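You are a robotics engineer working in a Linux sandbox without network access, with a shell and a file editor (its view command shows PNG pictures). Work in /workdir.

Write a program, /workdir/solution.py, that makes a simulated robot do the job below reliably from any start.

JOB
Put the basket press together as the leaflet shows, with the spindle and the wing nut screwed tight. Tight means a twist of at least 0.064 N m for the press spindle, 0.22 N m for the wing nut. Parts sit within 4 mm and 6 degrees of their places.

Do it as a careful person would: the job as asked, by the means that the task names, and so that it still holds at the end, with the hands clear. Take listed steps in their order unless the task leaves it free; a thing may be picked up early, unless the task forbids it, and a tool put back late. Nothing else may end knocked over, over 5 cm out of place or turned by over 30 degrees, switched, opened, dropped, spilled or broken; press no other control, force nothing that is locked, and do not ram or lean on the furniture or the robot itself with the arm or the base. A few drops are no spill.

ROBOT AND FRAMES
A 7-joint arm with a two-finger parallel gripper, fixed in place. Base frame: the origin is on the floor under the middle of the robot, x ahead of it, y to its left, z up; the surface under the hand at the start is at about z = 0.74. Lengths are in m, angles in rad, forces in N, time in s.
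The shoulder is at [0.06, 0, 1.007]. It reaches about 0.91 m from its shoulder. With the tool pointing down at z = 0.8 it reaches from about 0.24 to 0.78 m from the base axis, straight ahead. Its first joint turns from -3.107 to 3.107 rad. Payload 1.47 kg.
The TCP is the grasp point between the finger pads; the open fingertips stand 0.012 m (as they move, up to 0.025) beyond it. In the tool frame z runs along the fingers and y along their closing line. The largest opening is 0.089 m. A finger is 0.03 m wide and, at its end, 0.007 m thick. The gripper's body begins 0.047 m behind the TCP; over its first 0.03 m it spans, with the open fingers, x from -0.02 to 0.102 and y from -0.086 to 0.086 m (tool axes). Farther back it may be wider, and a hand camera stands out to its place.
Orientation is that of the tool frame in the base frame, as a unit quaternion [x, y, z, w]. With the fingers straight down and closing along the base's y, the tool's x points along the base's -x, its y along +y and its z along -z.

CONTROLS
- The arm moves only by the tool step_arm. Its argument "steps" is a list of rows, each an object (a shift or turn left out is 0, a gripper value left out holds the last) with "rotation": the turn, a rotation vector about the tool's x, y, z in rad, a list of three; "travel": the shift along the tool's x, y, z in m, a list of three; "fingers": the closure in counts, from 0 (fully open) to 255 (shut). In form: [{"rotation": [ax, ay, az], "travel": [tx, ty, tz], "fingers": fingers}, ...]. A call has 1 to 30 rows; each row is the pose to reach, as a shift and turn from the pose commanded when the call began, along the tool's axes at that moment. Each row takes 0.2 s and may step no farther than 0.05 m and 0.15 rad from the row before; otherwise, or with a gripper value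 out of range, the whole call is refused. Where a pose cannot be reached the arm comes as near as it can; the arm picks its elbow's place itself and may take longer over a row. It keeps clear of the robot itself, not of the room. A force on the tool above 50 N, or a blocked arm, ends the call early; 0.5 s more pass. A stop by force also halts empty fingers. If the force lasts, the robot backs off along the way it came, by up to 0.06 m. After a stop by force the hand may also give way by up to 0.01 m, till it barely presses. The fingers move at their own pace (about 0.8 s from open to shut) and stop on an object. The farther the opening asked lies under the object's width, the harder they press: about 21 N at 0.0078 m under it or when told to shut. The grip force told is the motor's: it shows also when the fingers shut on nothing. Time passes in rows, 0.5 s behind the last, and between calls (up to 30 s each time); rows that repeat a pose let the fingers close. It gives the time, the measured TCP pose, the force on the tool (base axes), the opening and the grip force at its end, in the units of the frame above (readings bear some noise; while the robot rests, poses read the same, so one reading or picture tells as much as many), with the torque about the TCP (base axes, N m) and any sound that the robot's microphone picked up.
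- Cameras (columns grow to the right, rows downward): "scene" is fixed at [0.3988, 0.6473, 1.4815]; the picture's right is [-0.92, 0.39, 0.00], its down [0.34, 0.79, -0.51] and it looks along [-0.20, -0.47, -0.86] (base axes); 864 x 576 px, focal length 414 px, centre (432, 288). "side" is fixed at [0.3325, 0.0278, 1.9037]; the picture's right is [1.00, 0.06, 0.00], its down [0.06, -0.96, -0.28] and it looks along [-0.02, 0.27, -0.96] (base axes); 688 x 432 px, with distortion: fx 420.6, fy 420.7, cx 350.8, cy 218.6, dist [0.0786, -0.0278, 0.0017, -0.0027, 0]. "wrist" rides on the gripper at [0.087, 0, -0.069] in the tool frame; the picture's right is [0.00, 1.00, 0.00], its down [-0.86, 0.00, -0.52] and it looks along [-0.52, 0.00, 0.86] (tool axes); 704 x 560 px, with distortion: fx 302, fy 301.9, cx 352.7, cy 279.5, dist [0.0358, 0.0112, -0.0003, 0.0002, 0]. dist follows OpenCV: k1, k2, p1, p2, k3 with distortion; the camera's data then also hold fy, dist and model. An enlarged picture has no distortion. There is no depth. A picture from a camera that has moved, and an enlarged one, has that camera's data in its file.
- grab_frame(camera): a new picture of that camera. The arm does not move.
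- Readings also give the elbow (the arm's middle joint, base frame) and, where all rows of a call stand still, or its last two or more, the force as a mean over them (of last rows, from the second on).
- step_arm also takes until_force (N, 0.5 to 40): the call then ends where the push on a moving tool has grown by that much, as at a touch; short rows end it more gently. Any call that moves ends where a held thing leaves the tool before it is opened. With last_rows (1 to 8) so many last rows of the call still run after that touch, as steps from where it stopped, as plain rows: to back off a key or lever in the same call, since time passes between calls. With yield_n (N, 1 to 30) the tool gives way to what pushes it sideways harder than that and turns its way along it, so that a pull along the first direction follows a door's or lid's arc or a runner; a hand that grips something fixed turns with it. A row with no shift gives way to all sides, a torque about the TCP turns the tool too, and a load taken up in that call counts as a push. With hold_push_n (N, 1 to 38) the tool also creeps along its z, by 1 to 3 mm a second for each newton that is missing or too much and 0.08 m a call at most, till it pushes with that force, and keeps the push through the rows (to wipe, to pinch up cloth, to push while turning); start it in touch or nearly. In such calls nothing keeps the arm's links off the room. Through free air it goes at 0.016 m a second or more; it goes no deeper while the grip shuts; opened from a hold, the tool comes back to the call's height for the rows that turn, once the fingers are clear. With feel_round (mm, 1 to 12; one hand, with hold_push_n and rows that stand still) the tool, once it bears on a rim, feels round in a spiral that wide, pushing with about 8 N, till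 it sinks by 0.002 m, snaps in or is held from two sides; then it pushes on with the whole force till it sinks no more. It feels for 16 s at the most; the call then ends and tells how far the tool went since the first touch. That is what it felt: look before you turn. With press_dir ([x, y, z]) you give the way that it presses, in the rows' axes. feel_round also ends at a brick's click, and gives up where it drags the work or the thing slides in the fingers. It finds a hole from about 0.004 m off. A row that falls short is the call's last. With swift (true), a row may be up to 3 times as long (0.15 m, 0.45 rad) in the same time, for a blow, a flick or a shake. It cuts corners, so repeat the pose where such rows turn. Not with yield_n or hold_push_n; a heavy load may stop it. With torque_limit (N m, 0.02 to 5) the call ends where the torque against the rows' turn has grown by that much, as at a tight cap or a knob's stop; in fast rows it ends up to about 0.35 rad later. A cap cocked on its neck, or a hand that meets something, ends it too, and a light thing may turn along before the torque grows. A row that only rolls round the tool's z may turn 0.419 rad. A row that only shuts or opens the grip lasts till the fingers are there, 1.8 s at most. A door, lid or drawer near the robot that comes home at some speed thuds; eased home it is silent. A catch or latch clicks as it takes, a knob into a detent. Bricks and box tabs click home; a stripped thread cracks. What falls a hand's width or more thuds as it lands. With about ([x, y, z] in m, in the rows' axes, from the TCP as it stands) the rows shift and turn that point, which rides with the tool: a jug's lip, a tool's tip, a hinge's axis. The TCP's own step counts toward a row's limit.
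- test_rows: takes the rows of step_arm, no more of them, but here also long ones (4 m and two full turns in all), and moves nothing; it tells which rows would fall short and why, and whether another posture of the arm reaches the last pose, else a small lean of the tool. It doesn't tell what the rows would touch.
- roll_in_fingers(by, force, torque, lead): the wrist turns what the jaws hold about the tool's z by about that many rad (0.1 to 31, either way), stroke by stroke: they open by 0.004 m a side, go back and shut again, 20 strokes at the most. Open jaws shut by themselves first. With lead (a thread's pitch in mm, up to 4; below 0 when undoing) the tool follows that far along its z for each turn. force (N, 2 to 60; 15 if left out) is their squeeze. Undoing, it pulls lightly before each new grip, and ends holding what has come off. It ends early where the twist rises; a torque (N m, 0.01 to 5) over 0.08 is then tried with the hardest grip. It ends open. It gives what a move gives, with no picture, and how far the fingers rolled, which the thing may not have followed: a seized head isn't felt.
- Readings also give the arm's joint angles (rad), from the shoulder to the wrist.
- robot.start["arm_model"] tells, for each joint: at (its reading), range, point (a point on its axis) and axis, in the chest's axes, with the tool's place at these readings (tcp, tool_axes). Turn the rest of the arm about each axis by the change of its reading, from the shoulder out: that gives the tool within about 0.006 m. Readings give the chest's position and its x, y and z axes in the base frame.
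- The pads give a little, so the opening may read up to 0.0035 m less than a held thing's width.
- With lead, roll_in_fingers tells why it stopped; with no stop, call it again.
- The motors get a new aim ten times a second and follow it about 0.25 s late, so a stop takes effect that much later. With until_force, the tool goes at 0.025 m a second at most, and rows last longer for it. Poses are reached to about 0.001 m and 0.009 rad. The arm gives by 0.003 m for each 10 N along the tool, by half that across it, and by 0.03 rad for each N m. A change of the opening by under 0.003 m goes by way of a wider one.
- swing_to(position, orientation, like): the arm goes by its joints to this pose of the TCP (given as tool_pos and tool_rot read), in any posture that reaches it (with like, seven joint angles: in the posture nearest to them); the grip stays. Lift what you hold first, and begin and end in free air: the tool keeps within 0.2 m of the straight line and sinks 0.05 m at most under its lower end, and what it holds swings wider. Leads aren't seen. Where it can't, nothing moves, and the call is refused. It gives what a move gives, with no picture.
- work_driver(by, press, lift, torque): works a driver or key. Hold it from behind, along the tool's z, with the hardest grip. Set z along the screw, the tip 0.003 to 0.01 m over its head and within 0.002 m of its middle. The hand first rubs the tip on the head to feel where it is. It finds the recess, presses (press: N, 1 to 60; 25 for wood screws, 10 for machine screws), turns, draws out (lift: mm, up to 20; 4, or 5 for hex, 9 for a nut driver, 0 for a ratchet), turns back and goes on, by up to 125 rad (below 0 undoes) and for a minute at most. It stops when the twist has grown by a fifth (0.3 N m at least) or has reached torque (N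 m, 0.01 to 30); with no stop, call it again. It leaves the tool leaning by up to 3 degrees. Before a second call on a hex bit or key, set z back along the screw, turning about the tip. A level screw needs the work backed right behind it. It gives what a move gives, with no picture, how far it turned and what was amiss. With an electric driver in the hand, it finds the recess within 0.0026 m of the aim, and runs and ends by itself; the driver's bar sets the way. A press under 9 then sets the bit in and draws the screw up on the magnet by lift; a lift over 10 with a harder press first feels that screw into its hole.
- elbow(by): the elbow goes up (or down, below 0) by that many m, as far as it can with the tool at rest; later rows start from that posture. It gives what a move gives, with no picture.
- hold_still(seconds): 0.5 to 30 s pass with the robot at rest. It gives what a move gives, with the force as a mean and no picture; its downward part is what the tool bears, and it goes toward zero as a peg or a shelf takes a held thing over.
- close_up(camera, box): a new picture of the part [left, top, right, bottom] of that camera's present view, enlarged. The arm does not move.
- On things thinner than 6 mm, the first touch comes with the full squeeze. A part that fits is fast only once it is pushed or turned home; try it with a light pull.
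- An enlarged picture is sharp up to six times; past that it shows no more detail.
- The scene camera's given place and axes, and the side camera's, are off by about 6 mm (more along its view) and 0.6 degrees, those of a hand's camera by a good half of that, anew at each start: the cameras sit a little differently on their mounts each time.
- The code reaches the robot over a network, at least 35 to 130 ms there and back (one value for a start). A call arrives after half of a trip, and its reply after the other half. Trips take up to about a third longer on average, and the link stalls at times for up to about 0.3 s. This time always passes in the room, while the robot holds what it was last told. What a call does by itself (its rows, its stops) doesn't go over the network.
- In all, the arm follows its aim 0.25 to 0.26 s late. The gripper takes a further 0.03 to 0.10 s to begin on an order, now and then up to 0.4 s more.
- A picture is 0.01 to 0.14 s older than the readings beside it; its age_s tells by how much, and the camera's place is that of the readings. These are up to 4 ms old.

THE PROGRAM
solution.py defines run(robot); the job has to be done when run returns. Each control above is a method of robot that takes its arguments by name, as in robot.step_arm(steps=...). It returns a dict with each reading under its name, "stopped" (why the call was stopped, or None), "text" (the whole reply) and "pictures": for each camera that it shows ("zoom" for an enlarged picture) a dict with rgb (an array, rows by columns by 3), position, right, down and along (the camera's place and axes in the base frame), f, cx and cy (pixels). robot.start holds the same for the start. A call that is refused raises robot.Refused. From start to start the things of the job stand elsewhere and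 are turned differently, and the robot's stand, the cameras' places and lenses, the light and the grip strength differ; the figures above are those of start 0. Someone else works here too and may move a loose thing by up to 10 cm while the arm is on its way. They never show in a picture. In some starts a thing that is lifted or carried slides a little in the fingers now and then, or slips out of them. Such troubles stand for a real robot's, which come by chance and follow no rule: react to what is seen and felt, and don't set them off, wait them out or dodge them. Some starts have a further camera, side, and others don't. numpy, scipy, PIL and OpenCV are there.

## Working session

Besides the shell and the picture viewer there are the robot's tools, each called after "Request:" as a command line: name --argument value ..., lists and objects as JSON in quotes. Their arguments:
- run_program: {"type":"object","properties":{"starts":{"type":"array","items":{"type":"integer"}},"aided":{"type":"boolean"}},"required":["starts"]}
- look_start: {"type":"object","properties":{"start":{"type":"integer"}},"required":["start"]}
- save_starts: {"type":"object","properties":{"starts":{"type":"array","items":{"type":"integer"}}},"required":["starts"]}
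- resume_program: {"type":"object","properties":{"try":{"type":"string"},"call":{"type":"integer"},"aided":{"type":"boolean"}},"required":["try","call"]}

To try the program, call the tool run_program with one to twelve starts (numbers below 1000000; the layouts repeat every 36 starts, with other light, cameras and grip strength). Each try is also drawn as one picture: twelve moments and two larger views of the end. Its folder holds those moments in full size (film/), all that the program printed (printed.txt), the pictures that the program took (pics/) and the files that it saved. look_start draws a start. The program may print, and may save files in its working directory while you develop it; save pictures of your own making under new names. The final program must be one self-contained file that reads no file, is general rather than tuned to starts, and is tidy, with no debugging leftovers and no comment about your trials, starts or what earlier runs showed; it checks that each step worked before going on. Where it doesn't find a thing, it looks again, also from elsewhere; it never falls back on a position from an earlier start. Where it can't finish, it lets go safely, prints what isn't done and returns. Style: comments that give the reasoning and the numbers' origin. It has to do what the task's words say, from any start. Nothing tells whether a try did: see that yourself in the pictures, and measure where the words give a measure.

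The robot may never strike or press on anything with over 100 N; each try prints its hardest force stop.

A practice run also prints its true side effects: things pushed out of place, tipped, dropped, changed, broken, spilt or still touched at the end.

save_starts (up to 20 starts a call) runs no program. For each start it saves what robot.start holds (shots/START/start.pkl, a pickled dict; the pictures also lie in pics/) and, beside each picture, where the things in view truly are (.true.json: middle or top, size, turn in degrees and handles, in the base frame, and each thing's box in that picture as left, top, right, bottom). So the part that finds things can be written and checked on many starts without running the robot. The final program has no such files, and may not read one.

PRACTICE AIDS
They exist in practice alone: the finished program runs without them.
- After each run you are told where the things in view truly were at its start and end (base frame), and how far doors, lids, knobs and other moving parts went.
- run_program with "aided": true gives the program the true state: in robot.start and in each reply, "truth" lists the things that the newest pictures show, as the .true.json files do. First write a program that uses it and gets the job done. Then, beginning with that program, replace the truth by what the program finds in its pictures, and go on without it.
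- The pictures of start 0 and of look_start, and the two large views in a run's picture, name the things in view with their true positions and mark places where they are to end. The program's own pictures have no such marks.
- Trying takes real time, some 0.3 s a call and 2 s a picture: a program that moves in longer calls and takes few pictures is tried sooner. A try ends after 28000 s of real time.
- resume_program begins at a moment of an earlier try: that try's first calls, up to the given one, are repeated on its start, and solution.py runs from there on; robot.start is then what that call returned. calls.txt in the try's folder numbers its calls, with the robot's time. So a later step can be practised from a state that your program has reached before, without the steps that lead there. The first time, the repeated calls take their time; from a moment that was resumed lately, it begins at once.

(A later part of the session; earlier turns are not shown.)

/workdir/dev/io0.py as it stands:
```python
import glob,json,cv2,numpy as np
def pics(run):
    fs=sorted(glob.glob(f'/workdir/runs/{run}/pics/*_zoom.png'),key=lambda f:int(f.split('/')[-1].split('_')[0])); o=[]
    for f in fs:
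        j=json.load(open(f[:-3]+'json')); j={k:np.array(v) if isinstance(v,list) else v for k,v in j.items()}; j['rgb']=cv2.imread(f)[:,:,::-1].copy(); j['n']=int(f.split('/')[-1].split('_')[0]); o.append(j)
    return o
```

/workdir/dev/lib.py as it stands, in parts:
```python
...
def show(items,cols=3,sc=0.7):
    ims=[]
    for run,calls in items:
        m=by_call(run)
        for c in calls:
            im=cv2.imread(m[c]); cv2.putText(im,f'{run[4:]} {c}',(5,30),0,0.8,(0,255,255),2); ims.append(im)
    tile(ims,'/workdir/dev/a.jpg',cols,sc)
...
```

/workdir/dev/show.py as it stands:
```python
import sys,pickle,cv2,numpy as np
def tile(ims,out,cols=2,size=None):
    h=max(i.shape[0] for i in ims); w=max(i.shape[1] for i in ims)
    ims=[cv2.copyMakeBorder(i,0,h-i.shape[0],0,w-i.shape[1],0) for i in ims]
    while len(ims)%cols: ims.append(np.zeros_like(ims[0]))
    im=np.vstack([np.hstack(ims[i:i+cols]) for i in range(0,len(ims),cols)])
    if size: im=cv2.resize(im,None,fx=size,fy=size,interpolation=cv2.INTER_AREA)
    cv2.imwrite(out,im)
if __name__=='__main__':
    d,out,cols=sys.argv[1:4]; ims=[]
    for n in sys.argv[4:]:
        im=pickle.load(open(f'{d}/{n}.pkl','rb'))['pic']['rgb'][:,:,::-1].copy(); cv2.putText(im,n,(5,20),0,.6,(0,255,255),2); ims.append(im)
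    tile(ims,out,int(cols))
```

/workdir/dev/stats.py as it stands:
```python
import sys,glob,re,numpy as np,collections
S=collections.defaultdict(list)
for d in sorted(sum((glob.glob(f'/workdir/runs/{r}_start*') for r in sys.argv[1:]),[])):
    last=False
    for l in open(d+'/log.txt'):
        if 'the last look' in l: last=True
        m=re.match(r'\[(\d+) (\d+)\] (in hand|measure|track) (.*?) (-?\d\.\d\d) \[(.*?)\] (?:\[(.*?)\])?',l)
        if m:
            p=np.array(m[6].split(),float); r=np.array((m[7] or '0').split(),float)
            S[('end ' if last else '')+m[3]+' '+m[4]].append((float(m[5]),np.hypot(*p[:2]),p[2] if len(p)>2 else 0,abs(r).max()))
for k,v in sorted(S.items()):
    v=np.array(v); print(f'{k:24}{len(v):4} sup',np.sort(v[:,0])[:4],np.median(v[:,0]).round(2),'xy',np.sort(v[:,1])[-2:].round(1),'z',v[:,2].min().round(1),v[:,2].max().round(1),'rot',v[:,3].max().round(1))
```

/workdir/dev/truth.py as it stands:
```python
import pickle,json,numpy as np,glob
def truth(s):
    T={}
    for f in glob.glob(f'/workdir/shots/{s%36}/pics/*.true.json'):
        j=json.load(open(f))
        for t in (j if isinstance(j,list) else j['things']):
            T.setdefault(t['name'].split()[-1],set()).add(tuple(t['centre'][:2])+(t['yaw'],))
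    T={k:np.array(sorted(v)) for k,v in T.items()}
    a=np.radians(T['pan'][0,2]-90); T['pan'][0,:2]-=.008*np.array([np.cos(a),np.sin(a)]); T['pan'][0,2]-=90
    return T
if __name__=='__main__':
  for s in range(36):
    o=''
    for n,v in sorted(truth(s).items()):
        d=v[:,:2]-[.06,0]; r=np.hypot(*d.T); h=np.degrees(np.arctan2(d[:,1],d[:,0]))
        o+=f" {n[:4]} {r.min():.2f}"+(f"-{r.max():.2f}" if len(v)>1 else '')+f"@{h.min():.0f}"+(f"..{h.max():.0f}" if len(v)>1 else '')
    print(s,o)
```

Request:
run_program --starts '[232,233,234,235,236,237,238,239,240,241,242,243]'

```text
start 232: the program ran to its end; ended at 1001 s after 556 calls; force stops 0; side effects: none; picture: runs/052_start232/film.png
truly, at the start (base frame, m): press pan middle [0.511, -0.242, 0.773], turned -87.0 degrees; oak stave middle [0.324, 0.135, 0.801], turned -82.0 degrees; oak stave middle [0.33, 0.09, 0.801], turned -82.0 degrees; oak stave middle [0.337, 0.044, 0.801], turned -82.0 degrees; oak stave middle [0.344, -0.001, 0.801], turned -82.0 degrees; oak stave middle [0.351, -0.047, 0.801], turned -82.0 degrees; oak stave middle [0.357, -0.092, 0.801], turned -82.0 degrees; oak stave middle [0.387, 0.145, 0.801], turned -82.0 degrees; oak stave middle [0.394, 0.099, 0.801], turned -82.0 degrees; oak stave middle [0.4, 0.054, 0.801], turned -82.0 degrees; oak stave middle [0.407, 0.008, 0.801], turned -82.0 degrees; oak stave middle [0.414, -0.037, 0.801], turned -82.0 degrees; oak stave middle [0.421, -0.083, 0.801], turned -82.0 degrees; press hoop middle [0.601, 0.021, 0.747], turned -164.0 degrees; drain disc middle [0.552, -0.589, 0.752], turned -80.0 degrees; press follower middle [0.626, -0.422, 0.777], turned 89.0 degrees
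truly, at the end (base frame, m): press pan middle [0.511, -0.242, 0.773], turned -87.0 degrees; oak stave middle [0.571, -0.208, 0.84], turned 123.0 degrees; oak stave middle [0.581, -0.238, 0.84], turned 93.0 degrees; oak stave middle [0.574, -0.27, 0.84], turned 63.0 degrees; oak stave middle [0.553, -0.293, 0.84], turned 33.0 degrees; oak stave middle [0.522, -0.303, 0.84], turned 3.0 degrees; oak stave middle [0.49, -0.296, 0.84], turned -27.0 degrees; oak stave middle [0.485, -0.189, 0.84], turned -147.0 degrees; oak stave middle [0.515, -0.18, 0.84], turned -177.0 degrees; oak stave middle [0.547, -0.186, 0.84], turned 153.0 degrees; oak stave middle [0.467, -0.275, 0.84], turned -57.0 degrees; oak stave middle [0.457, -0.245, 0.84], turned -87.0 degrees; oak stave middle [0.464, -0.213, 0.84], turned 63.0 degrees; press hoop middle [0.52, -0.241, 0.886], turned 93.0 degrees; drain disc middle [0.519, -0.241, 0.797], turned -62.0 degrees; press follower middle [0.519, -0.241, 0.846], turned 137.0 degrees
The press is put together.

start 233: the program ran to its end; ended at 999 s after 566 calls; force stops 0; side effects: none; picture: runs/052_start233/film.png
truly, at the start (base frame, m): press pan middle [0.375, 0.335, 0.773], turned 142.0 degrees; oak stave middle [0.075, 0.615, 0.801], turned -56.0 degrees; oak stave middle [0.1, 0.577, 0.801], turned -56.0 degrees; oak stave middle [0.126, 0.539, 0.801], turned -56.0 degrees; oak stave middle [0.151, 0.5, 0.801], turned -56.0 degrees; oak stave middle [0.177, 0.462, 0.801], turned -56.0 degrees; oak stave middle [0.202, 0.424, 0.801], turned -56.0 degrees; oak stave middle [0.128, 0.651, 0.801], turned -56.0 degrees; oak stave middle [0.154, 0.613, 0.801], turned -56.0 degrees; oak stave middle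 [0.179, 0.574, 0.801], turned -56.0 degrees; oak stave middle [0.205, 0.536, 0.801], turned -56.0 degrees; oak stave middle [0.23, 0.497, 0.801], turned -56.0 degrees; oak stave middle [0.255, 0.459, 0.801], turned -56.0 degrees; press hoop middle [0.408, 0.687, 0.747], turned -120.0 degrees; drain disc middle [0.786, 0.085, 0.752], turned 9.0 degrees; press follower middle [0.673, 0.316, 0.777], turned 19.0 degrees
truly, at the end (base frame, m): press pan middle [0.375, 0.335, 0.773], turned 142.0 degrees; oak stave middle [0.361, 0.267, 0.84], turned 172.0 degrees; oak stave middle [0.393, 0.271, 0.84], turned -158.0 degrees; oak stave middle [0.419, 0.29, 0.84], turned -128.0 degrees; oak stave middle [0.431, 0.32, 0.84], turned -99.0 degrees; oak stave middle [0.428, 0.352, 0.84], turned -68.0 degrees; oak stave middle [0.408, 0.377, 0.84], turned 142.0 degrees; oak stave middle [0.332, 0.28, 0.84], turned 142.0 degrees; oak stave middle [0.313, 0.306, 0.84], turned -69.0 degrees; oak stave middle [0.309, 0.338, 0.84], turned -98.0 degrees; oak stave middle [0.321, 0.367, 0.84], turned -128.0 degrees; oak stave middle [0.347, 0.386, 0.84], turned -158.0 degrees; oak stave middle [0.379, 0.39, 0.84], turned 172.0 degrees; press hoop middle [0.37, 0.329, 0.886], turned 142.0 degrees; drain disc middle [0.37, 0.328, 0.797], turned 62.0 degrees; press follower middle [0.371, 0.329, 0.846], turned 101.0 degrees
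The press is put together.

start 234: the program ran to its end; ended at 996 s after 542 calls; force stops 0; side effects: none; picture: runs/052_start234/film.png
truly, at the start (base frame, m): press pan middle [0.552, 0.251, 0.773], turned -133.0 degrees; oak stave middle [0.166, 0.443, 0.801], turned -57.0 degrees; oak stave middle [0.191, 0.404, 0.801], turned -57.0 degrees; oak stave middle [0.216, 0.366, 0.801], turned -57.0 degrees; oak stave middle [0.241, 0.327, 0.801], turned -57.0 degrees; oak stave middle [0.266, 0.288, 0.801], turned -57.0 degrees; oak stave middle [0.291, 0.25, 0.801], turned -57.0 degrees; oak stave middle [0.22, 0.478, 0.801], turned -57.0 degrees; oak stave middle [0.245, 0.439, 0.801], turned -57.0 degrees; oak stave middle [0.27, 0.4, 0.801], turned -57.0 degrees; oak stave middle [0.295, 0.362, 0.801], turned -57.0 degrees; oak stave middle [0.32, 0.323, 0.801], turned -57.0 degrees; oak stave middle [0.345, 0.285, 0.801], turned -57.0 degrees; press hoop middle [0.446, 0.526, 0.747], turned 142.0 degrees; drain disc middle [0.87, 0.012, 0.752], turned -91.0 degrees; press follower middle [0.736, 0.14, 0.777], turned -39.0 degrees
truly, at the end (base frame, m): press pan middle [0.552, 0.251, 0.773], turned -133.0 degrees; oak stave middle [0.497, 0.26, 0.84], turned -103.0 degrees; oak stave middle [0.575, 0.186, 0.84], turned -163.0 degrees; oak stave middle [0.572, 0.305, 0.84], turned 167.0 degrees; oak stave middle [0.618, 0.231, 0.84], turned -104.0 degrees; oak stave middle [0.6, 0.29, 0.84], turned 137.0 degrees; oak stave middle [0.617, 0.263, 0.84], turned -73.0 degrees; oak stave middle [0.498, 0.227, 0.84], turned -73.0 degrees; oak stave middle [0.515, 0.2, 0.84], turned 137.0 degrees; oak stave middle [0.544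, 0.185, 0.84], turned 167.0 degrees; oak stave middle [0.513, 0.288, 0.84], turned -133.0 degrees; oak stave middle [0.54, 0.305, 0.84], turned -163.0 degrees; oak stave middle [0.603, 0.203, 0.84], turned -133.0 degrees; press hoop middle [0.558, 0.246, 0.886], turned 47.0 degrees; drain disc middle [0.558, 0.245, 0.797], turned -30.0 degrees; press follower middle [0.557, 0.245, 0.846], turned 23.0 degrees
The press is put together.

start 235: the program ran to its end; ended at 1195 s after 654 calls; force stops 0; side effects: none; picture: runs/052_start235/film.png
truly, at the start (base frame, m): press pan middle [0.592, 0.211, 0.773], turned -88.0 degrees; oak stave middle [0.342, 0.525, 0.801], turned -90.0 degrees; oak stave middle [0.342, 0.479, 0.801], turned -90.0 degrees; oak stave middle [0.342, 0.433, 0.801], turned -90.0 degrees; oak stave middle [0.342, 0.387, 0.801], turned -90.0 degrees; oak stave middle [0.342, 0.341, 0.801], turned -90.0 degrees; oak stave middle [0.342, 0.295, 0.801], turned -90.0 degrees; oak stave middle [0.406, 0.525, 0.801], turned -90.0 degrees; oak stave middle [0.406, 0.479, 0.801], turned -90.0 degrees; oak stave middle [0.406, 0.433, 0.801], turned -90.0 degrees; oak stave middle [0.406, 0.387, 0.801], turned -90.0 degrees; oak stave middle [0.406, 0.341, 0.801], turned -90.0 degrees; oak stave middle [0.406, 0.295, 0.801], turned -90.0 degrees; press hoop middle [0.733, 0.442, 0.747], turned -6.0 degrees; drain disc middle [0.611, -0.126, 0.752], turned 174.0 degrees; press follower middle [0.637, 0.021, 0.777], turned -101.0 degrees
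truly, at the end (base frame, m): press pan middle [0.592, 0.211, 0.773], turned -88.0 degrees; oak stave middle [0.539, 0.209, 0.84], turned -88.0 degrees; oak stave middle [0.546, 0.24, 0.84], turned -118.0 degrees; oak stave middle [0.633, 0.158, 0.84], turned -148.0 degrees; oak stave middle [0.655, 0.182, 0.84], turned -118.0 degrees; oak stave middle [0.662, 0.214, 0.84], turned -88.0 degrees; oak stave middle [0.653, 0.244, 0.84], turned 122.0 degrees; oak stave middle [0.548, 0.178, 0.84], turned 122.0 degrees; oak stave middle [0.572, 0.156, 0.84], turned 152.0 degrees; oak stave middle [0.603, 0.149, 0.84], turned -178.0 degrees; oak stave middle [0.568, 0.263, 0.84], turned -148.0 degrees; oak stave middle [0.598, 0.273, 0.84], turned -178.0 degrees; oak stave middle [0.63, 0.266, 0.84], turned 152.0 degrees; press hoop middle [0.601, 0.211, 0.886], turned 92.0 degrees; drain disc middle [0.6, 0.21, 0.797], turned -104.0 degrees; press follower middle [0.6, 0.211, 0.846], turned 7.0 degrees
the hoop: the fingers missed the hoop
the hoop: the hoop has moved
the hoop: the hoop doesn't sit in the fingers as it was taken
the hoop: the hoop and its place don't keep still
the hoop: stopped in row 12: the held thing left the tool
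The press is put together.

start 236: the program ran to its end; ended at 1061 s after 596 calls; force stops 0; side effects: none; picture: runs/052_start236/film.png
truly, at the start (base frame, m): press pan middle [0.541, 0.269, 0.773], turned 135.0 degrees; oak stave middle [0.15, 0.422, 0.801], turned -41.0 degrees; oak stave middle [0.184, 0.391, 0.801], turned -41.0 degrees; oak stave middle [0.219, 0.361, 0.801], turned -41.0 degrees; oak stave middle [0.254, 0.331, 0.801], turned -41.0 degrees; oak stave middle [0.289, 0.301, 0.801], turned -41.0 degrees; oak stave middle [0.324, 0.271, 0.801], turned -41.0 degrees; oak stave middle [0.191, 0.47, 0.801], turned -41.0 degrees; oak stave middle [0.226, 0.44, 0.801], turned -41.0 degrees; oak stave middle [0.261, 0.41, 0.801], turned -41.0 degrees; oak stave middle [0.296, 0.38, 0.801], turned -41.0 degrees; oak stave middle [0.331, 0.35, 0.801], turned -41.0 degrees; oak stave middle [0.365, 0.32, 0.801], turned -41.0 degrees; press hoop middle [0.342, 0.579, 0.747], turned 67.0 degrees; drain disc middle [0.862, 0.075, 0.752], turned 29.0 degrees; press follower middle [0.75, 0.185, 0.777], turned -65.0 degrees
truly, at the end (base frame, m): press pan middle [0.541, 0.269, 0.773], turned 135.0 degrees; oak stave middle [0.519, 0.324, 0.84], turned -165.0 degrees; oak stave middle [0.579, 0.22, 0.84], turned -135.0 degrees; oak stave middle [0.551, 0.324, 0.84], turned 165.0 degrees; oak stave middle [0.595, 0.247, 0.84], turned -105.0 degrees; oak stave middle [0.579, 0.307, 0.84], turned 135.0 degrees; oak stave middle [0.595, 0.28, 0.84], turned 105.0 degrees; oak stave middle [0.475, 0.248, 0.84], turned -75.0 degrees; oak stave middle [0.491, 0.22, 0.84], turned 135.0 degrees; oak stave middle [0.475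, 0.28, 0.84], turned -105.0 degrees; oak stave middle [0.519, 0.204, 0.84], turned 165.0 degrees; oak stave middle [0.491, 0.308, 0.84], turned 45.0 degrees; oak stave middle [0.551, 0.204, 0.84], turned 15.0 degrees; press hoop middle [0.535, 0.264, 0.886], turned -45.0 degrees; drain disc middle [0.535, 0.264, 0.797], turned 74.0 degrees; press follower middle [0.535, 0.263, 0.846], turned -5.0 degrees
the washer: the fingers missed the washer
the washer: the washer has moved
The press is put together.

start 237: the program ran to its end; ended at 1122 s after 585 calls; force stops 0; side effects: none; picture: runs/052_start237/film.png
truly, at the start (base frame, m): press pan middle [0.47, 0.2, 0.773], turned -43.0 degrees; oak stave middle [0.086, 0.424, 0.801], turned -38.0 degrees; oak stave middle [0.122, 0.396, 0.801], turned -38.0 degrees; oak stave middle [0.158, 0.367, 0.801], turned -38.0 degrees; oak stave middle [0.194, 0.339, 0.801], turned -38.0 degrees; oak stave middle [0.23, 0.31, 0.801], turned -38.0 degrees; oak stave middle [0.266, 0.282, 0.801], turned -38.0 degrees; oak stave middle [0.126, 0.474, 0.801], turned -38.0 degrees; oak stave middle [0.162, 0.446, 0.801], turned -38.0 degrees; oak stave middle [0.198, 0.417, 0.801], turned -38.0 degrees; oak stave middle [0.234, 0.389, 0.801], turned -38.0 degrees; oak stave middle [0.27, 0.36, 0.801], turned -38.0 degrees; oak stave middle [0.306, 0.332, 0.801], turned -38.0 degrees; press hoop middle [0.361, 0.496, 0.747], turned -48.0 degrees; drain disc middle [0.832, 0.055, 0.752], turned 36.0 degrees; press follower middle [0.597, 0.351, 0.777], turned -129.0 degrees
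truly, at the end (base frame, m): press pan middle [0.47, 0.2, 0.773], turned -43.0 degrees; oak stave middle [0.43, 0.247, 0.84], turned -132.0 degrees; oak stave middle [0.521, 0.164, 0.84], turned -133.0 degrees; oak stave middle [0.489, 0.266, 0.84], turned 167.0 degrees; oak stave middle [0.536, 0.192, 0.84], turned -103.0 degrees; oak stave middle [0.517, 0.252, 0.84], turned 137.0 degrees; oak stave middle [0.534, 0.224, 0.84], turned -73.0 degrees; oak stave middle [0.416, 0.187, 0.84], turned -73.0 degrees; oak stave middle [0.433, 0.16, 0.84], turned 137.0 degrees; oak stave middle [0.414, 0.22, 0.84], turned -103.0 degrees; oak stave middle [0.461, 0.146, 0.84], turned 167.0 degrees; oak stave middle [0.493, 0.147, 0.84], turned -163.0 degrees; oak stave middle [0.457, 0.265, 0.84], turned 17.0 degrees; press hoop middle [0.475, 0.206, 0.886], turned 137.0 degrees; drain disc middle [0.475, 0.206, 0.797], turned 82.0 degrees; press follower middle [0.475, 0.205, 0.846], turned -142.0 degrees
the hoop: stopped in row 11: the held thing left the tool
The press is put together.

start 238: the program ran to its end; ended at 1031 s after 577 calls; force stops 0; side effects: none; picture: runs/052_start238/film.png
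truly, at the start (base frame, m): press pan middle [0.579, 0.319, 0.773], turned -51.0 degrees; oak stave middle [0.158, 0.491, 0.801], turned -33.0 degrees; oak stave middle [0.196, 0.466, 0.801], turned -33.0 degrees; oak stave middle [0.235, 0.441, 0.801], turned -33.0 degrees; oak stave middle [0.274, 0.416, 0.801], turned -33.0 degrees; oak stave middle [0.312, 0.391, 0.801], turned -33.0 degrees; oak stave middle [0.351, 0.366, 0.801], turned -33.0 degrees; oak stave middle [0.192, 0.545, 0.801], turned -33.0 degrees; oak stave middle [0.231, 0.52, 0.801], turned -33.0 degrees; oak stave middle [0.27, 0.495, 0.801], turned -33.0 degrees; oak stave middle [0.308, 0.47, 0.801], turned -33.0 degrees; oak stave middle [0.347, 0.445, 0.801], turned -33.0 degrees; oak stave middle [0.386, 0.42, 0.801], turned -33.0 degrees; press hoop middle [0.367, 0.604, 0.747], turned 132.0 degrees; drain disc middle [0.877, 0.123, 0.752], turned -51.0 degrees; press follower middle [0.776, 0.247, 0.777], turned -54.0 degrees
truly, at the end (base frame, m): press pan middle [0.579, 0.319, 0.773], turned -51.0 degrees; oak stave middle [0.624, 0.276, 0.84], turned -141.0 degrees; oak stave middle [0.576, 0.386, 0.84], turned -172.0 degrees; oak stave middle [0.643, 0.302, 0.84], turned -111.0 degrees; oak stave middle [0.646, 0.334, 0.84], turned -81.0 degrees; oak stave middle [0.633, 0.363, 0.84], turned -52.0 degrees; oak stave middle [0.608, 0.382, 0.84], turned -22.0 degrees; oak stave middle [0.537, 0.286, 0.84], turned 129.0 degrees; oak stave middle [0.525, 0.315, 0.84], turned -81.0 degrees; oak stave middle [0.563, 0.267, 0.84], turned 159.0 degrees; oak stave middle [0.594, 0.263, 0.84], turned -171.0 degrees; oak stave middle [0.546, 0.373, 0.84], turned 38.0 degrees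; oak stave middle [0.528, 0.347, 0.84], turned 69.0 degrees; press hoop middle [0.584, 0.324, 0.886], turned -52.0 degrees; drain disc middle [0.585, 0.325, 0.797], turned -28.0 degrees; press follower middle [0.584, 0.325, 0.846], turned -30.0 degrees
The press is put together.

start 239: the program ran to its end; ended at 1017 s after 579 calls; force stops 0; side effects: none; picture: runs/052_start239/film.png
truly, at the start (base frame, m): press pan middle [0.491, 0.046, 0.773], turned -73.0 degrees; oak stave middle [0.461, 0.454, 0.801], turned -94.0 degrees; oak stave middle [0.458, 0.409, 0.801], turned -94.0 degrees; oak stave middle [0.455, 0.363, 0.801], turned -94.0 degrees; oak stave middle [0.452, 0.317, 0.801], turned -94.0 degrees; oak stave middle [0.449, 0.271, 0.801], turned -94.0 degrees; oak stave middle [0.446, 0.225, 0.801], turned -94.0 degrees; oak stave middle [0.525, 0.45, 0.801], turned -94.0 degrees; oak stave middle [0.522, 0.404, 0.801], turned -94.0 degrees; oak stave middle [0.519, 0.359, 0.801], turned -94.0 degrees; oak stave middle [0.516, 0.313, 0.801], turned -94.0 degrees; oak stave middle [0.513, 0.267, 0.801], turned -94.0 degrees; oak stave middle [0.51, 0.221, 0.801], turned -94.0 degrees; press hoop middle [0.763, 0.297, 0.747], turned 76.0 degrees; drain disc middle [0.656, -0.352, 0.752], turned 163.0 degrees; press follower middle [0.667, -0.198, 0.777], turned -100.0 degrees
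truly, at the end (base frame, m): press pan middle [0.491, 0.045, 0.773], turned -73.0 degrees; oak stave middle [0.457, 0.003, 0.84], turned 136.0 degrees; oak stave middle [0.485, -0.012, 0.84], turned 166.0 degrees; oak stave middle [0.516, -0.012, 0.84], turned -163.0 degrees; oak stave middle [0.544, 0.005, 0.84], turned -133.0 degrees; oak stave middle [0.559, 0.034, 0.84], turned -103.0 degrees; oak stave middle [0.558, 0.066, 0.84], turned 107.0 degrees; oak stave middle [0.44, 0.03, 0.84], turned 107.0 degrees; oak stave middle [0.439, 0.062, 0.84], turned -103.0 degrees; oak stave middle [0.454, 0.09, 0.84], turned -133.0 degrees; oak stave middle [0.481, 0.107, 0.84], turned -164.0 degrees; oak stave middle [0.513, 0.108, 0.84], turned 167.0 degrees; oak stave middle [0.542, 0.093, 0.84], turned 137.0 degrees; press hoop middle [0.5, 0.048, 0.886], turned -73.0 degrees; drain disc middle [0.5, 0.048, 0.797], turned -151.0 degrees; press follower middle [0.5, 0.048, 0.846], turned -84.0 degrees
The press is put together.

start 240: the program ran to its end; ended at 1052 s after 566 calls; force stops 0; side effects: none; picture: runs/052_start240/film.png
truly, at the start (base frame, m): press pan middle [0.571, 0.361, 0.773], turned -64.0 degrees; oak stave middle [0.145, 0.519, 0.801], turned -41.0 degrees; oak stave middle [0.18, 0.489, 0.801], turned -41.0 degrees; oak stave middle [0.215, 0.459, 0.801], turned -41.0 degrees; oak stave middle [0.25, 0.429, 0.801], turned -41.0 degrees; oak stave middle [0.285, 0.399, 0.801], turned -41.0 degrees; oak stave middle [0.319, 0.369, 0.801], turned -41.0 degrees; oak stave middle [0.187, 0.567, 0.801], turned -41.0 degrees; oak stave middle [0.221, 0.537, 0.801], turned -41.0 degrees; oak stave middle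 [0.256, 0.507, 0.801], turned -41.0 degrees; oak stave middle [0.291, 0.477, 0.801], turned -41.0 degrees; oak stave middle [0.326, 0.447, 0.801], turned -41.0 degrees; oak stave middle [0.361, 0.418, 0.801], turned -41.0 degrees; press hoop middle [0.362, 0.62, 0.747], turned 117.0 degrees; drain disc middle [0.853, 0.164, 0.752], turned 39.0 degrees; press follower middle [0.732, 0.23, 0.777], turned -39.0 degrees
truly, at the end (base frame, m): press pan middle [0.571, 0.361, 0.773], turned -64.0 degrees; oak stave middle [0.527, 0.399, 0.84], turned -124.0 degrees; oak stave middle [0.63, 0.33, 0.84], turned -124.0 degrees; oak stave middle [0.583, 0.426, 0.84], turned 176.0 degrees; oak stave middle [0.641, 0.36, 0.84], turned -94.0 degrees; oak stave middle [0.613, 0.416, 0.84], turned 146.0 degrees; oak stave middle [0.634, 0.392, 0.84], turned -64.0 degrees; oak stave middle [0.523, 0.337, 0.84], turned -64.0 degrees; oak stave middle [0.544, 0.313, 0.84], turned 146.0 degrees; oak stave middle [0.517, 0.369, 0.84], turned -94.0 degrees; oak stave middle [0.574, 0.303, 0.84], turned 176.0 degrees; oak stave middle [0.606, 0.309, 0.84], turned -154.0 degrees; oak stave middle [0.552, 0.42, 0.84], turned 27.0 degrees; press hoop middle [0.579, 0.365, 0.886], turned 116.0 degrees; drain disc middle [0.578, 0.364, 0.797], turned 65.0 degrees; press follower middle [0.579, 0.364, 0.846], turned -28.0 degrees
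The press is put together.

start 241: the program ran to its end; ended at 1027 s after 567 calls; force stops 0; side effects: none; picture: runs/052_start241/film.png
truly, at the start (base frame, m): press pan middle [0.376, 0.388, 0.773], turned -45.0 degrees; oak stave middle [0.003, 0.547, 0.801], turned -39.0 degrees; oak stave middle [0.039, 0.518, 0.801], turned -39.0 degrees; oak stave middle [0.074, 0.489, 0.801], turned -39.0 degrees; oak stave middle [0.11, 0.461, 0.801], turned -39.0 degrees; oak stave middle [0.146, 0.432, 0.801], turned -39.0 degrees; oak stave middle [0.182, 0.403, 0.801], turned -39.0 degrees; oak stave middle [0.043, 0.597, 0.801], turned -39.0 degrees; oak stave middle [0.079, 0.568, 0.801], turned -39.0 degrees; oak stave middle [0.115, 0.539, 0.801], turned -39.0 degrees; oak stave middle [0.15, 0.51, 0.801], turned -39.0 degrees; oak stave middle [0.186, 0.481, 0.801], turned -39.0 degrees; oak stave middle [0.222, 0.452, 0.801], turned -39.0 degrees; press hoop middle [0.259, 0.615, 0.747], turned 43.0 degrees; drain disc middle [0.668, 0.18, 0.752], turned -45.0 degrees; press follower middle [0.601, 0.321, 0.777], turned 83.0 degrees
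truly, at the end (base frame, m): press pan middle [0.376, 0.388, 0.773], turned -45.0 degrees; oak stave middle [0.322, 0.378, 0.84], turned -75.0 degrees; oak stave middle [0.322, 0.41, 0.84], turned -105.0 degrees; oak stave middle [0.441, 0.378, 0.84], turned -105.0 degrees; oak stave middle [0.441, 0.41, 0.84], turned -75.0 degrees; oak stave middle [0.397, 0.454, 0.84], turned 165.0 degrees; oak stave middle [0.425, 0.438, 0.84], turned -44.0 degrees; oak stave middle [0.338, 0.35, 0.84], turned -45.0 degrees; oak stave middle [0.366, 0.334, 0.84], turned 165.0 degrees; oak stave middle [0.398, 0.334, 0.84], turned -165.0 degrees; oak stave middle [0.425, 0.351, 0.84], turned -135.0 degrees; oak stave middle [0.338, 0.438, 0.84], turned -135.0 degrees; oak stave middle [0.365, 0.454, 0.84], turned -164.0 degrees; press hoop middle [0.382, 0.394, 0.886], turned 136.0 degrees; drain disc middle [0.381, 0.394, 0.797], turned -15.0 degrees; press follower middle [0.382, 0.395, 0.846], turned 144.0 degrees
The press is put together.

start 242: the program ran to its end; ended at 1116 s after 616 calls; force stops 0; side effects: none; picture: runs/052_start242/film.png
truly, at the start (base frame, m): press pan middle [0.511, 0.101, 0.773], turned -41.0 degrees; oak stave middle [0.172, 0.378, 0.801], turned -28.0 degrees; oak stave middle [0.212, 0.357, 0.801], turned -28.0 degrees; oak stave middle [0.253, 0.335, 0.801], turned -28.0 degrees; oak stave middle [0.293, 0.313, 0.801], turned -28.0 degrees; oak stave middle [0.334, 0.292, 0.801], turned -28.0 degrees; oak stave middle [0.374, 0.27, 0.801], turned -28.0 degrees; oak stave middle [0.202, 0.435, 0.801], turned -28.0 degrees; oak stave middle [0.242, 0.413, 0.801], turned -28.0 degrees; oak stave middle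 [0.283, 0.391, 0.801], turned -28.0 degrees; oak stave middle [0.323, 0.37, 0.801], turned -28.0 degrees; oak stave middle [0.364, 0.348, 0.801], turned -28.0 degrees; oak stave middle [0.405, 0.326, 0.801], turned -28.0 degrees; press hoop middle [0.549, 0.494, 0.747], turned -127.0 degrees; drain disc middle [0.821, -0.072, 0.752], turned 31.0 degrees; press follower middle [0.646, 0.297, 0.777], turned -131.0 degrees
truly, at the end (base frame, m): press pan middle [0.511, 0.101, 0.773], turned -41.0 degrees; oak stave middle [0.562, 0.066, 0.84], turned -131.0 degrees; oak stave middle [0.577, 0.095, 0.84], turned -102.0 degrees; oak stave middle [0.574, 0.127, 0.84], turned -71.0 degrees; oak stave middle [0.557, 0.153, 0.84], turned -41.0 degrees; oak stave middle [0.528, 0.168, 0.84], turned -11.0 degrees; oak stave middle [0.536, 0.048, 0.84], turned 18.0 degrees; oak stave middle [0.475, 0.061, 0.84], turned 139.0 degrees; oak stave middle [0.504, 0.047, 0.84], turned 169.0 degrees; oak stave middle [0.496, 0.166, 0.84], turned 19.0 degrees; oak stave middle [0.469, 0.148, 0.84], turned 49.0 degrees; oak stave middle [0.455, 0.119, 0.84], turned 79.0 degrees; oak stave middle [0.458, 0.087, 0.84], turned -71.0 degrees; press hoop middle [0.517, 0.108, 0.886], turned 139.0 degrees; drain disc middle [0.515, 0.107, 0.797], turned 49.0 degrees; press follower middle [0.515, 0.107, 0.846], turned -176.0 degrees
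stave 11: stopped in row 18: the held thing left the tool
The press is put together.

start 243: the program ran to its end; ended at 1071 s after 599 calls; force stops 0; side effects: none; picture: runs/052_start243/film.png
truly, at the start (base frame, m): press pan middle [0.627, 0.172, 0.773], turned -96.0 degrees; oak stave middle [0.433, 0.569, 0.801], turned -96.0 degrees; oak stave middle [0.428, 0.523, 0.801], turned -96.0 degrees; oak stave middle [0.423, 0.477, 0.801], turned -96.0 degrees; oak stave middle [0.418, 0.431, 0.801], turned -96.0 degrees; oak stave middle [0.413, 0.386, 0.801], turned -96.0 degrees; oak stave middle [0.408, 0.34, 0.801], turned -96.0 degrees; oak stave middle [0.496, 0.562, 0.801], turned -96.0 degrees; oak stave middle [0.491, 0.516, 0.801], turned -96.0 degrees; oak stave middle [0.486, 0.47, 0.801], turned -96.0 degrees; oak stave middle [0.481, 0.424, 0.801], turned -96.0 degrees; oak stave middle [0.476, 0.379, 0.801], turned -96.0 degrees; oak stave middle [0.471, 0.333, 0.801], turned -96.0 degrees; press hoop middle [0.704, 0.581, 0.747], turned -102.0 degrees; drain disc middle [0.672, -0.188, 0.752], turned -85.0 degrees; press follower middle [0.683, -0.028, 0.777], turned 12.0 degrees
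truly, at the end (base frame, m): press pan middle [0.627, 0.172, 0.773], turned -96.0 degrees; oak stave middle [0.573, 0.178, 0.84], turned -96.0 degrees; oak stave middle [0.585, 0.207, 0.84], turned -126.0 degrees; oak stave middle [0.61, 0.227, 0.84], turned -156.0 degrees; oak stave middle [0.685, 0.135, 0.84], turned -126.0 degrees; oak stave middle [0.697, 0.165, 0.84], turned -96.0 degrees; oak stave middle [0.692, 0.196, 0.84], turned 115.0 degrees; oak stave middle [0.578, 0.146, 0.84], turned 114.0 degrees; oak stave middle [0.598, 0.121, 0.84], turned 144.0 degrees; oak stave middle [0.628, 0.11, 0.84], turned 174.0 degrees; oak stave middle [0.661, 0.114, 0.84], turned -156.0 degrees; oak stave middle [0.641, 0.232, 0.84], turned 174.0 degrees; oak stave middle [0.671, 0.221, 0.84], turned 144.0 degrees; press hoop middle [0.635, 0.17, 0.886], turned -96.0 degrees; drain disc middle [0.634, 0.171, 0.797], turned -15.0 degrees; press follower middle [0.635, 0.172, 0.846], turned 112.0 degrees
the lower block: the fingers missed the block
the lower block: the block has moved
The press is put together.
```

```bash
cd /workdir; diff -rq dev/src dev/src_v11; python3 dev/stats.py 052; awk '/== step the hoop/{f=1} /== step the follower/{f=0} f' runs/052_start235/log.txt | cut -c1-230
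```

```text
end track pan             12 sup [0.65 0.66 0.66 0.66] 0.67 xy [0.8 0.8] z 0.0 0.0 rot 0.0
in hand block             25 sup [0.65 0.65 0.68 0.68] 0.7 xy [0.7 1.2] z -1.4 6.0 rot 1.5
in hand drain disc        12 sup [0.77 0.78 0.8  0.8 ] 0.84 xy [0.9 1.1] z -0.6 1.2 rot 0.4
in hand follower          13 sup [0.7  0.72 0.74 0.75] 0.75 xy [0.9 1. ] z -0.7 5.2 rot 1.6
in hand hoop              21 sup [0.39 0.58 0.63 0.64] 0.85 xy [3.8 6.6] z -1.2 16.4 rot 15.2
in hand spindle           12 sup [0.62 0.62 0.66 0.66] 0.68 xy [0.7 0.8] z -0.5 1.5 rot 0.6
in hand stave            146 sup [0.58 0.71 0.76 0.76] 0.84 xy [1. 1.] z -0.6 6.7 rot 0.9
in hand washer            12 sup [0.74 0.77 0.78 0.78] 0.79 xy [0.7 1.2] z -1.1 0.7 rot 1.0
in hand wing nut          26 sup [0.76 0.77 0.77 0.78] 0.82 xy [1.3 1.7] z -0.8 2.8 rot 4.2
measure block             24 sup [0.64 0.66 0.7  0.73] 0.77 xy [1.2 1.3] z -0.6 0.6 rot 0.5
measure drain disc        12 sup [0.87 0.87 0.87 0.88] 0.89 xy [2.  2.3] z -1.0 0.3 rot 0.3
measure follower          12 sup [0.8  0.83 0.83 0.86] 0.86 xy [1.5 2.4] z -0.4 0.5 rot 0.2
measure hoop              16 sup [0.2  0.21 0.24 0.8 ] 0.9 xy [1.7 1.9] z -5.2 0.7 rot 2.2
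measure spindle           36 sup [0.71 0.72 0.72 0.74] 0.82 xy [0.3 0.3] z -0.4 1.8 rot 0.4
measure stave            147 sup [0.59 0.61 0.62 0.62] 0.71 xy [0.9 1.6] z -0.8 5.3 rot 1.1
measure washer            12 sup [0.88 0.91 0.92 0.92] 0.93 xy [1. 1.] z -1.7 0.6 rot 0.8
measure wing nut         192 sup [0.78 0.79 0.81 0.81] 0.87 xy [0.6 0.6] z -0.7 1.3 rot 16.7
track block               26 sup [0.02 0.89 0.89 0.9 ] 0.91 xy [1.1 5.8] z 0.0 0.0 rot 0.0
track drain disc          12 sup [0.82 0.84 0.85 0.86] 0.88 xy [0.8 1.2] z 0.0 0.0 rot 0.0
track follower            12 sup [0.78 0.79 0.79 0.8 ] 0.81 xy [0.9 1.1] z 0.0 0.0 rot 0.0
track hoop                17 sup [-0.08  0.64  0.68  0.68] 0.71 xy [5.6 6.4] z 0.0 0.0 rot 0.0
track pan                720 sup [0.43 0.45 0.45 0.52] 0.67 xy [1.7 1.8] z 0.0 0.0 rot 0.0
track rack               148 sup [0.61 0.63 0.63 0.64] 0.71 xy [1.1 1.3] z 0.0 0.0 rot 0.0
track stand               12 sup [0.72 0.73 0.73 0.74] 0.75 xy [0.9 1.1] z 0.0 0.0 rot 0.0
track stave                1 sup [0.53] 0.53 xy [0.7] z 0.0 0.0 rot 0.0
track washer              14 sup [-0.    0.93  0.95  0.95] 0.96 xy [1.5 7.1] z 0.0 0.0 rot 0.0
track wing nut            12 sup [0.81 0.83 0.85 0.86] 0.86 xy [1.2 1.3] z 0.0 0.0 rot 0.0
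[252 433] == step the hoop q [ 0.4  0.2 -0.   1.9 -0.   1.1  1.4]
[252 433] take hoop [0.733 0.442 0.74 ] pick [ 0.74   0.658  0.769 -0.77   0.    -0.14   0.   ] place [ 0.557  0.221  0.908  1.388  0.    -0.14   0.   ] pan
[255 437] track hoop 0.69 [-0.02  -0.922] 0.00
[258 442] gripped 1.90 [ 0.223 -0.097 -0.63 ] [0.8, 0.0, 0.7] 0.00
[259 444] MISHAP the hoop the fingers missed the hoop 32.10 [0.645 0.451 0.768] [0.0, 0.1, -0.1]
[259 444] == mishap q [ 0.6  1.2  0.1  0.7 -0.2  1.1  0.9]
[262 445] == step the hoop q [ 0.6  1.2  0.1  0.8 -0.2  1.1  0.9]
[262 445] take hoop [0.733 0.441 0.74 ] pick [ 0.737  0.659  0.771 -0.768 -0.    -0.349 -0.   ] place [ 0.557  0.216  0.91   1.393  0.    -0.349  0.   ] pan
[265 447] track hoop -0.08 [-0.217 -1.013] 0.00
[268 452] found hoop [0.725 0.536 0.74 ] 3.07 0.01 lean 0.00
[268 452] MISHAP the hoop the hoop has moved 88.70 [0.611 0.363 1.14 ] [-0.9, 0.9, 0.4]
[268 452] == mishap q [ 0.4  0.2  0.2  1.4 -0.1  0.9  0. ]
[271 454] == step the hoop q [ 0.4  0.3  0.2  1.3 -0.1  1.   0. ]
[278 468] anyhow 0.76 1.57 True [0.725 0.536 0.74 ] 0.96
[278 468] anyhow 0.76 1.57 True [0.725 0.536 0.755] 179.06
[278 468] anyhow 0.76 1.49 True [0.725 0.536 0.755] 179.17
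[278 468] anyhow 0.76 1.49 True [0.725 0.536 0.74 ] 0.85
[278 468] anyhow 0.76 1.44 True [0.725 0.536 0.755] 179.19
[278 468] anyhow 0.76 1.44 True [0.725 0.536 0.74 ] 0.79
[278 468] anyhow 0.76 1.33 True [0.725 0.536 0.74 ] 0.86
[278 468] anyhow 0.76 1.33 True [0.725 0.536 0.755] 179.08
[278 468] anyhow 0.76 1.27 True [0.725 0.536 0.74 ] 0.78
[278 468] anyhow 0.76 1.27 True [0.725 0.536 0.755] 179.27
[278 468] anyhow 0.76 1.12 True [0.725 0.536 0.74 ] 0.73
[278 468] anyhow 0.76 1.12 True [0.725 0.536 0.755] 179.26
[278 468] anyhow 0.77 1.01 False [0.727 0.538 0.731] 7.85
[278 468] anyhow 0.77 1.01 False [0.725 0.537 0.746] 172.29
[278 468] anyhow 0.76 0.99 False [0.724 0.535 0.753] 175.35
[278 468] anyhow 0.76 0.99 False [0.725 0.536 0.738] 4.81
[278 468] found hoop [0.725 0.536 0.74 ] 3.08 0.01 lean 0.00
[278 468] take hoop [0.725 0.536 0.74 ] pick [ 0.787  0.76   0.771 -0.826 -0.    -0.628 -0.   ] place [ 0.556  0.21   0.91   1.399 -0.    -0.628 -0.   ] pan
[281 503] track hoop 0.77 [0.302 0.269] 0.00
[286 510] gripped 14.20 [ 0.242  0.012 -0.133] [-0.3, 0.7, 1.2] 28.10
[287 511] way 0.78 0.83 0.83 0.89 0.91 0.96 0.96 0.96 0.96
[289 516] in hand hoop 0.39 [-6.6 -0.5 16.4] [  0.4 -15.2  -0.1] 14.50
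[289 516] MISHAP the hoop the hoop doesn't sit in the fingers as it was taken 14.50 [0.602 0.12  0.961] [1.6, 4.6, -2.2]
[289 516] == mishap q [-1.1  0.7  1.3  1.8 -0.1  1.  -1.4]
[293 518] == step the hoop q [-0.7  0.4  0.8  1.7  0.4  1.2 -1.7]
[293 518] way 0.99 0.99
[295 520] in hand hoop 0.73 [0.3 0.  4.1] [ -0.1 -10.1   0.1] 13.90
[295 520] track pan 0.57 [-0.56   0.619] 0.00
[295 520] way 0.96 1.00 0.96
[297 522] in hand hoop 0.68 [ 2.608 -0.061  1.336] [ -0.2 -10.8   0. ] 13.90
[297 522] track pan 0.58 [0.147 0.424] -0.00
[297 522] way 0.96 1.00 0.96
[299 523] in hand hoop 0.64 [ 3.8 -0.3  1.8] [  0.1 -11.5   0.3] 13.90
[299 523] track pan 0.56 [ 0.033 -0.229] -0.00
[299 523] way 0.96 1.00 1.00 1.00 1.00 1.00 1.00
[301 528] in hand hoop 0.58 [ 3.6  0.1 -0.3] [-0.1 -9.5  0.1] 13.90
[301 528] way 0.84 0.88 0.86
[303 530] in hand hoop 0.63 [ 3.3  0.1 -0.2] [ 0.  -5.7  0. ] 13.90
[303 530] MISHAP the hoop the hoop and its place don't keep still 13.90 [0.479 0.378 0.856] [-1.2, 0.6, -0.2]
[303 530] == mishap q [-1.  -1.   1.8  2.3  2.6  0.4 -1.6]
[307 533] == step the hoop q [-1.2 -0.5  2.   2.2  3.   0.2 -2.4]
[307 533] way 0.89 1.00 1.04 1.04 1.04 1.04 1.04 1.04 1.04 1.04 1.04
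[308 537] !! step_arm ['stopped in row 12: the held thing left the tool; the commanded pose is now the measured one']
[308 537] MISHAP the hoop stopped in row 12: the held thing left the tool 2.90 [0.519 0.18  1.035] [0.8, -0.7, -0.2]
[308 537] == mishap q [-0.1 -0.3  0.6  2.3  2.3 -0.1 -2.1]
[311 539] == step the hoop q [ 0.3 -0.3  0.2  2.2  2.3 -0.3 -2.1]
[312 539] track pan 0.43 [ 0.128 -0.398] 0.00
[312 539] measure hoop 0.24 [ 0.3  0.6 -5.2] [-0.247  0.335  0.672]
[312 539] NOT SEATED
[313 541] swing from [ 0.347 -0.258  0.239  2.244  2.314 -0.267 -2.115] [ 0.855 -0.25  -0.255  1.88   2.602 -0.586 -2.55 ]
[314 546] swung to [ 0.394  0.213 -0.023  1.094  0.007  1.833 -0.005] None
[316 549] track pan 0.45 [0.171 0.273] -0.00
[316 549] measure hoop 0.20 [-0.1  0.1 -4.1] [-0.959  0.43   0.295]
[316 549] NOT SEATED
[318 553] track pan 0.45 [-0.107 -0.576] 0.00
[318 553] measure hoop 0.21 [-1.007  0.309 -2.687] [ 0.183  0.417 -0.643]
[318 553] NOT SEATED
[325 569] anyhow 0.76 0.89 True [0.53  0.264 0.833] 115.56
[325 569] anyhow 0.76 0.89 True [0.54  0.255 0.826] 64.45
[325 569] anyhow 0.64 0.85 True [0.54  0.255 0.826] 64.44
[325 569] anyhow 0.64 0.85 True [0.53  0.264 0.833] 115.55
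[325 569] anyhow 0.76 0.78 True [0.53  0.264 0.833] 115.56
[325 569] anyhow 0.76 0.78 True [0.54  0.255 0.826] 64.44
[325 569] anyhow 0.76 0.77 True [0.53  0.264 0.833] 115.56
[325 569] anyhow 0.76 0.77 True [0.54  0.255 0.826] 64.43
[325 569] anyhow 0.65 0.75 True [0.54  0.255 0.826] 64.43
[325 569] anyhow 0.65 0.75 True [0.53  0.264 0.833] 115.57
[325 569] anyhow 0.64 0.69 True [0.54  0.255 0.826] 64.42
[325 569] anyhow 0.64 0.69 True [0.53  0.264 0.833] 115.58
[325 569] anyhow 0.53 0.68 True [0.542 0.255 0.832] 63.14
[325 569] anyhow 0.54 0.68 True [0.532 0.265 0.838] 116.78
[325 569] anyhow 0.76 0.67 True [0.53  0.264 0.833] 115.56
[325 569] anyhow 0.76 0.67 True [0.54  0.255 0.826] 64.44
[325 569] found hoop [0.54  0.255 0.826] 2.14 0.01 lean 64.45
[325 569] == step the hoop q [ 0.7  0.4 -0.3  1.5 -0.1  1.4  2. ]
[325 569] take hoop [0.54  0.255 0.826] pick [0.602 0.555 0.841 1.835 0.018 0.07  0.   ] place [ 0.694  0.649  0.765 -0.343 -0.    -1.055  0.   ] None
[328 607] track hoop 0.76 [-0.109  0.135] -0.00
[333 617] gripped 4.50 [-0.289  0.477 -1.143] [-2.1, -0.8, -0.1] 26.80
[334 618] way 0.85 0.93 0.93 0.93 0.93 0.93 0.93 0.93 0.93 0.93
[336 623] in hand hoop 0.90 [-1.475 -0.06   0.856] [-0.2  4.2 -0.2] 4.10
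[336 623] way 0.82 0.82
[338 624] in hand hoop 0.91 [ 0.907 -0.165 -0.216] [-0.113 -0.613 -0.186] 4.10
[343 637] swing from [ 0.935  0.867 -0.072  1.785  0.89  -0.572 -0.403] [ 1.854  0.698 -1.484  1.662  0.74   0.466 -0.04 ]
[344 639] swung to [ 0.67   0.216 -0.028  1.089  0.009  1.834 -0.009] None
[346 641] found hoop [0.604 0.489 0.74 ] 0.05 0.01 lean 0.00
[346 641] == step the hoop q [ 0.7  0.2  0.   1.4 -0.   0.9  0. ]
[346 641] take hoop [0.604 0.489 0.74 ] pick [ 0.667  0.815  0.767 -0.767  0.     0.     0.   ] place [ 0.557  0.225  0.906  1.384  0.     0.    -0.   ] pan
[349 647] track hoop 0.70 [-4.5 -3.3] -0.00
[352 652] gripped 14.30 [0.206 0.17  0.485] [0.2, 0.7, 0.4] 27.70
[353 653] way 0.78 0.83 0.83 0.88 0.96 0.96 0.96 0.96 0.96
[355 657] in hand hoop 0.89 [1.737 0.556 0.013] [ 0.1 -4.7 -0.1] 14.30
[355 657] track pan 0.68 [-0.577  0.242] 0.00
[355 657] way 0.96 0.98
[357 658] in hand hoop 0.88 [ 0.163 -0.044 -0.209] [ 0.007 -0.129  0.018] 14.30
[357 658] track pan 0.67 [0.084 0.116] -0.00
[362 665] lowered True 1.37 [ 1.699 -0.227] [-0.5, -0.3, -2.5]
[365 667] track pan 0.71 [0.133 0.02 ] 0.00
[365 667] measure hoop 0.88 [ 0.778 -0.347 -0.097] [-0.214  0.247 -0.437]
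```

```bash
cd /workdir; grep -h "!!" runs/052*/log.txt | grep -v roll_in_fingers | cut -c1-250; grep -c "NOT SEATED" runs/052*/log.txt; for r in 236 243; do grep -B8 -A8 "fingers missed" runs/052_start$r/log.txt | cut -c1-220; echo; done
```

```text
[308 537] !! step_arm ['stopped in row 12: the held thing left the tool; the commanded pose is now the measured one']
[271 496] !! step_arm ['stopped in row 11: the held thing left the tool; the commanded pose is now the measured one']
[234 414] !! step_arm ['heard: thud', 'stopped in row 18: the held thing left the tool; the commanded pose is now the measured one']
runs/052_start232/log.txt:0
runs/052_start233/log.txt:0
runs/052_start234/log.txt:0
runs/052_start235/log.txt:3
runs/052_start236/log.txt:0
runs/052_start237/log.txt:0
runs/052_start238/log.txt:0
runs/052_start239/log.txt:1
runs/052_start240/log.txt:0
runs/052_start241/log.txt:0
runs/052_start242/log.txt:2
runs/052_start243/log.txt:0
[365 713] track pan 0.60 [-0.067 -0.012] 0.00
[370 721] lowered True 1.08 [0.028 0.313] [0.1, 0.0, 0.3]
[373 724] track pan 0.66 [-0.065  0.207] 0.00
[373 724] measure block 0.73 [0.082 0.309 0.571] [-0.193  0.186  0.023]
[373 724] == step the washer q [ 0.3  0.3  0.3  1.7 -0.1  1.2 -0.2]
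[373 724] take washer [ 0.579 -0.038  0.74 ] pick [ 0.521 -0.072  0.766  0.072  0.     0.    -0.   ] place [0.544 0.507 0.953 0.019 0.    0.    0.   ] pan
[376 730] track washer 0.96 [0.055 0.365] 0.00
[381 737] gripped 25.60 [-0.702 -0.346 -0.392] [-0.2, 0.2, -0.3] 0.00
[382 738] MISHAP the washer the fingers missed the washer 55.60 [ 0.579 -0.038  0.766] [0.0, 0.1, 0.2]
[382 738] == mishap q [-0.   0.5 -0.   2.   0.   0.6 -0.1]
[385 740] == step the washer q [-0.   0.4 -0.   2.   0.   0.7 -0.1]
[385 740] take washer [ 0.579 -0.037  0.74 ] pick [ 0.521 -0.072  0.766 -0.19   0.     0.    -0.   ] place [0.544 0.507 0.953 0.019 0.    0.    0.   ] pan
[388 742] track washer -0.00 [5. 5.] 0.00
[391 746] found washer [0.527 0.046 0.74 ] 0.00 0.01 lean 0.00
[391 746] MISHAP the washer the washer has moved 89.00 [ 0.579 -0.037  1.141] [-0.3, 0.4, 0.4]
[391 746] == mishap q [ 0.  -0.2 -0.1  2.  -0.   0.9  0. ]
[394 748] == step the washer q [ 0.  -0.2 -0.1  1.9 -0.   0.9  0. ]

[337 667] !! roll_in_fingers ['mean force: [0.0, 0.06, 0.02]', 'fingers rolled: 6.597', 'strokes: 5', 'stopped: the twist at the wrist rose to the torque asked for']
[337 667] rolled -2.50 0]] fingers rolled: 6.597 strokes: 5 stopped: the twist at the wrist rose to the torque asked for the twist at the wrist rose to the torque asked for
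[340 670] track pan 0.65 [0.106 0.002] 0.00
[340 670] measure spindle 0.81 [-0.038  0.073 -0.013] [-0.048  0.246 -0.   ]
[340 670] == step the lower block q [ 0.2  0.5  0.2  1.3 -0.1  1.4 -0. ]
[340 670] take block [0.429 0.196 0.74 ] pick [ 0.418  0.489  0.765  0.034  0.     0.    -0.   ] place [ 0.6    0.29   0.908  0.13   0.     0.    -0.   ] pan
[343 675] track block 0.92 [-0.459 -0.167] 0.00
[348 682] gripped 39.90 [-0.098 -0.876  0.084] [0.1, 0.3, -0.2] 0.10
[349 684] MISHAP the lower block the fingers missed the block 69.60 [0.428 0.195 0.765] [-0.4, 0.9, 0.7]
[349 684] == mishap q [ 0.2  0.2  0.2  2.4 -0.1  0.5  0. ]
[352 686] == step the lower block q [ 0.2  0.1  0.3  2.4 -0.1  0.6  0. ]
[352 686] take block [0.428 0.196 0.74 ] pick [ 0.417  0.489  0.765 -0.228  0.     0.    -0.   ] place [ 0.6    0.29   0.908  0.13   0.     0.    -0.   ] pan
[355 688] track block 0.02 [-4.  -4.2] 0.00
[358 692] found block [0.391 0.128 0.74 ] 0.00 0.02 lean 0.00
[358 692] MISHAP the lower block the block has moved 88.60 [0.431 0.197 1.143] [0.2, -0.2, -0.4]
[358 692] == mishap q [ 0.3 -0.6  0.1  2.3  0.1  1.  -0.1]
[361 694] == step the lower block q [ 0.3 -0.6  0.1  2.2  0.1  1.  -0.1]
```

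```bash
cd /workdir/dev; python3 - <<'E'
from lib import *
show([('052_start235',[281,289,295,297,299,301,303,312,318])],3,0.75)
E
ls ../runs/052_start235/pics | grep scene; sed -n '282,310p' ../runs/052_start235/calls.txt | cut -c1-200
```

```text
000_scene.json
000_scene.png
299_scene.json
299_scene.png
308_scene.json
308_scene.png
330_scene.json
330_scene.png
344_scene.json
344_scene.png
349_scene.json
349_scene.png
282 506.6 s step_arm
283 507.6 s step_arm
284 508.3 s step_arm
285 509.1 s step_arm
286 510.2 s step_arm
287 511.2 s step_arm
288 515.5 s step_arm
289 515.5 s close_up
290 515.8 s grab_frame
291 515.8 s close_up
292 517.2 s step_arm
293 518.5 s elbow
294 519.5 s step_arm
295 519.6 s close_up
296 521.5 s step_arm
297 521.5 s close_up
298 523.3 s step_arm
299 523.4 s close_up
300 528.1 s step_arm
301 528.1 s close_up
302 530.1 s step_arm
303 530.1 s close_up
304 530.4 s grab_frame
305 530.5 s close_up
306 531.8 s step_arm
307 533.3 s elbow
308 537.2 s step_arm
309 537.2 s grab_frame
310 537.3 s close_up
```

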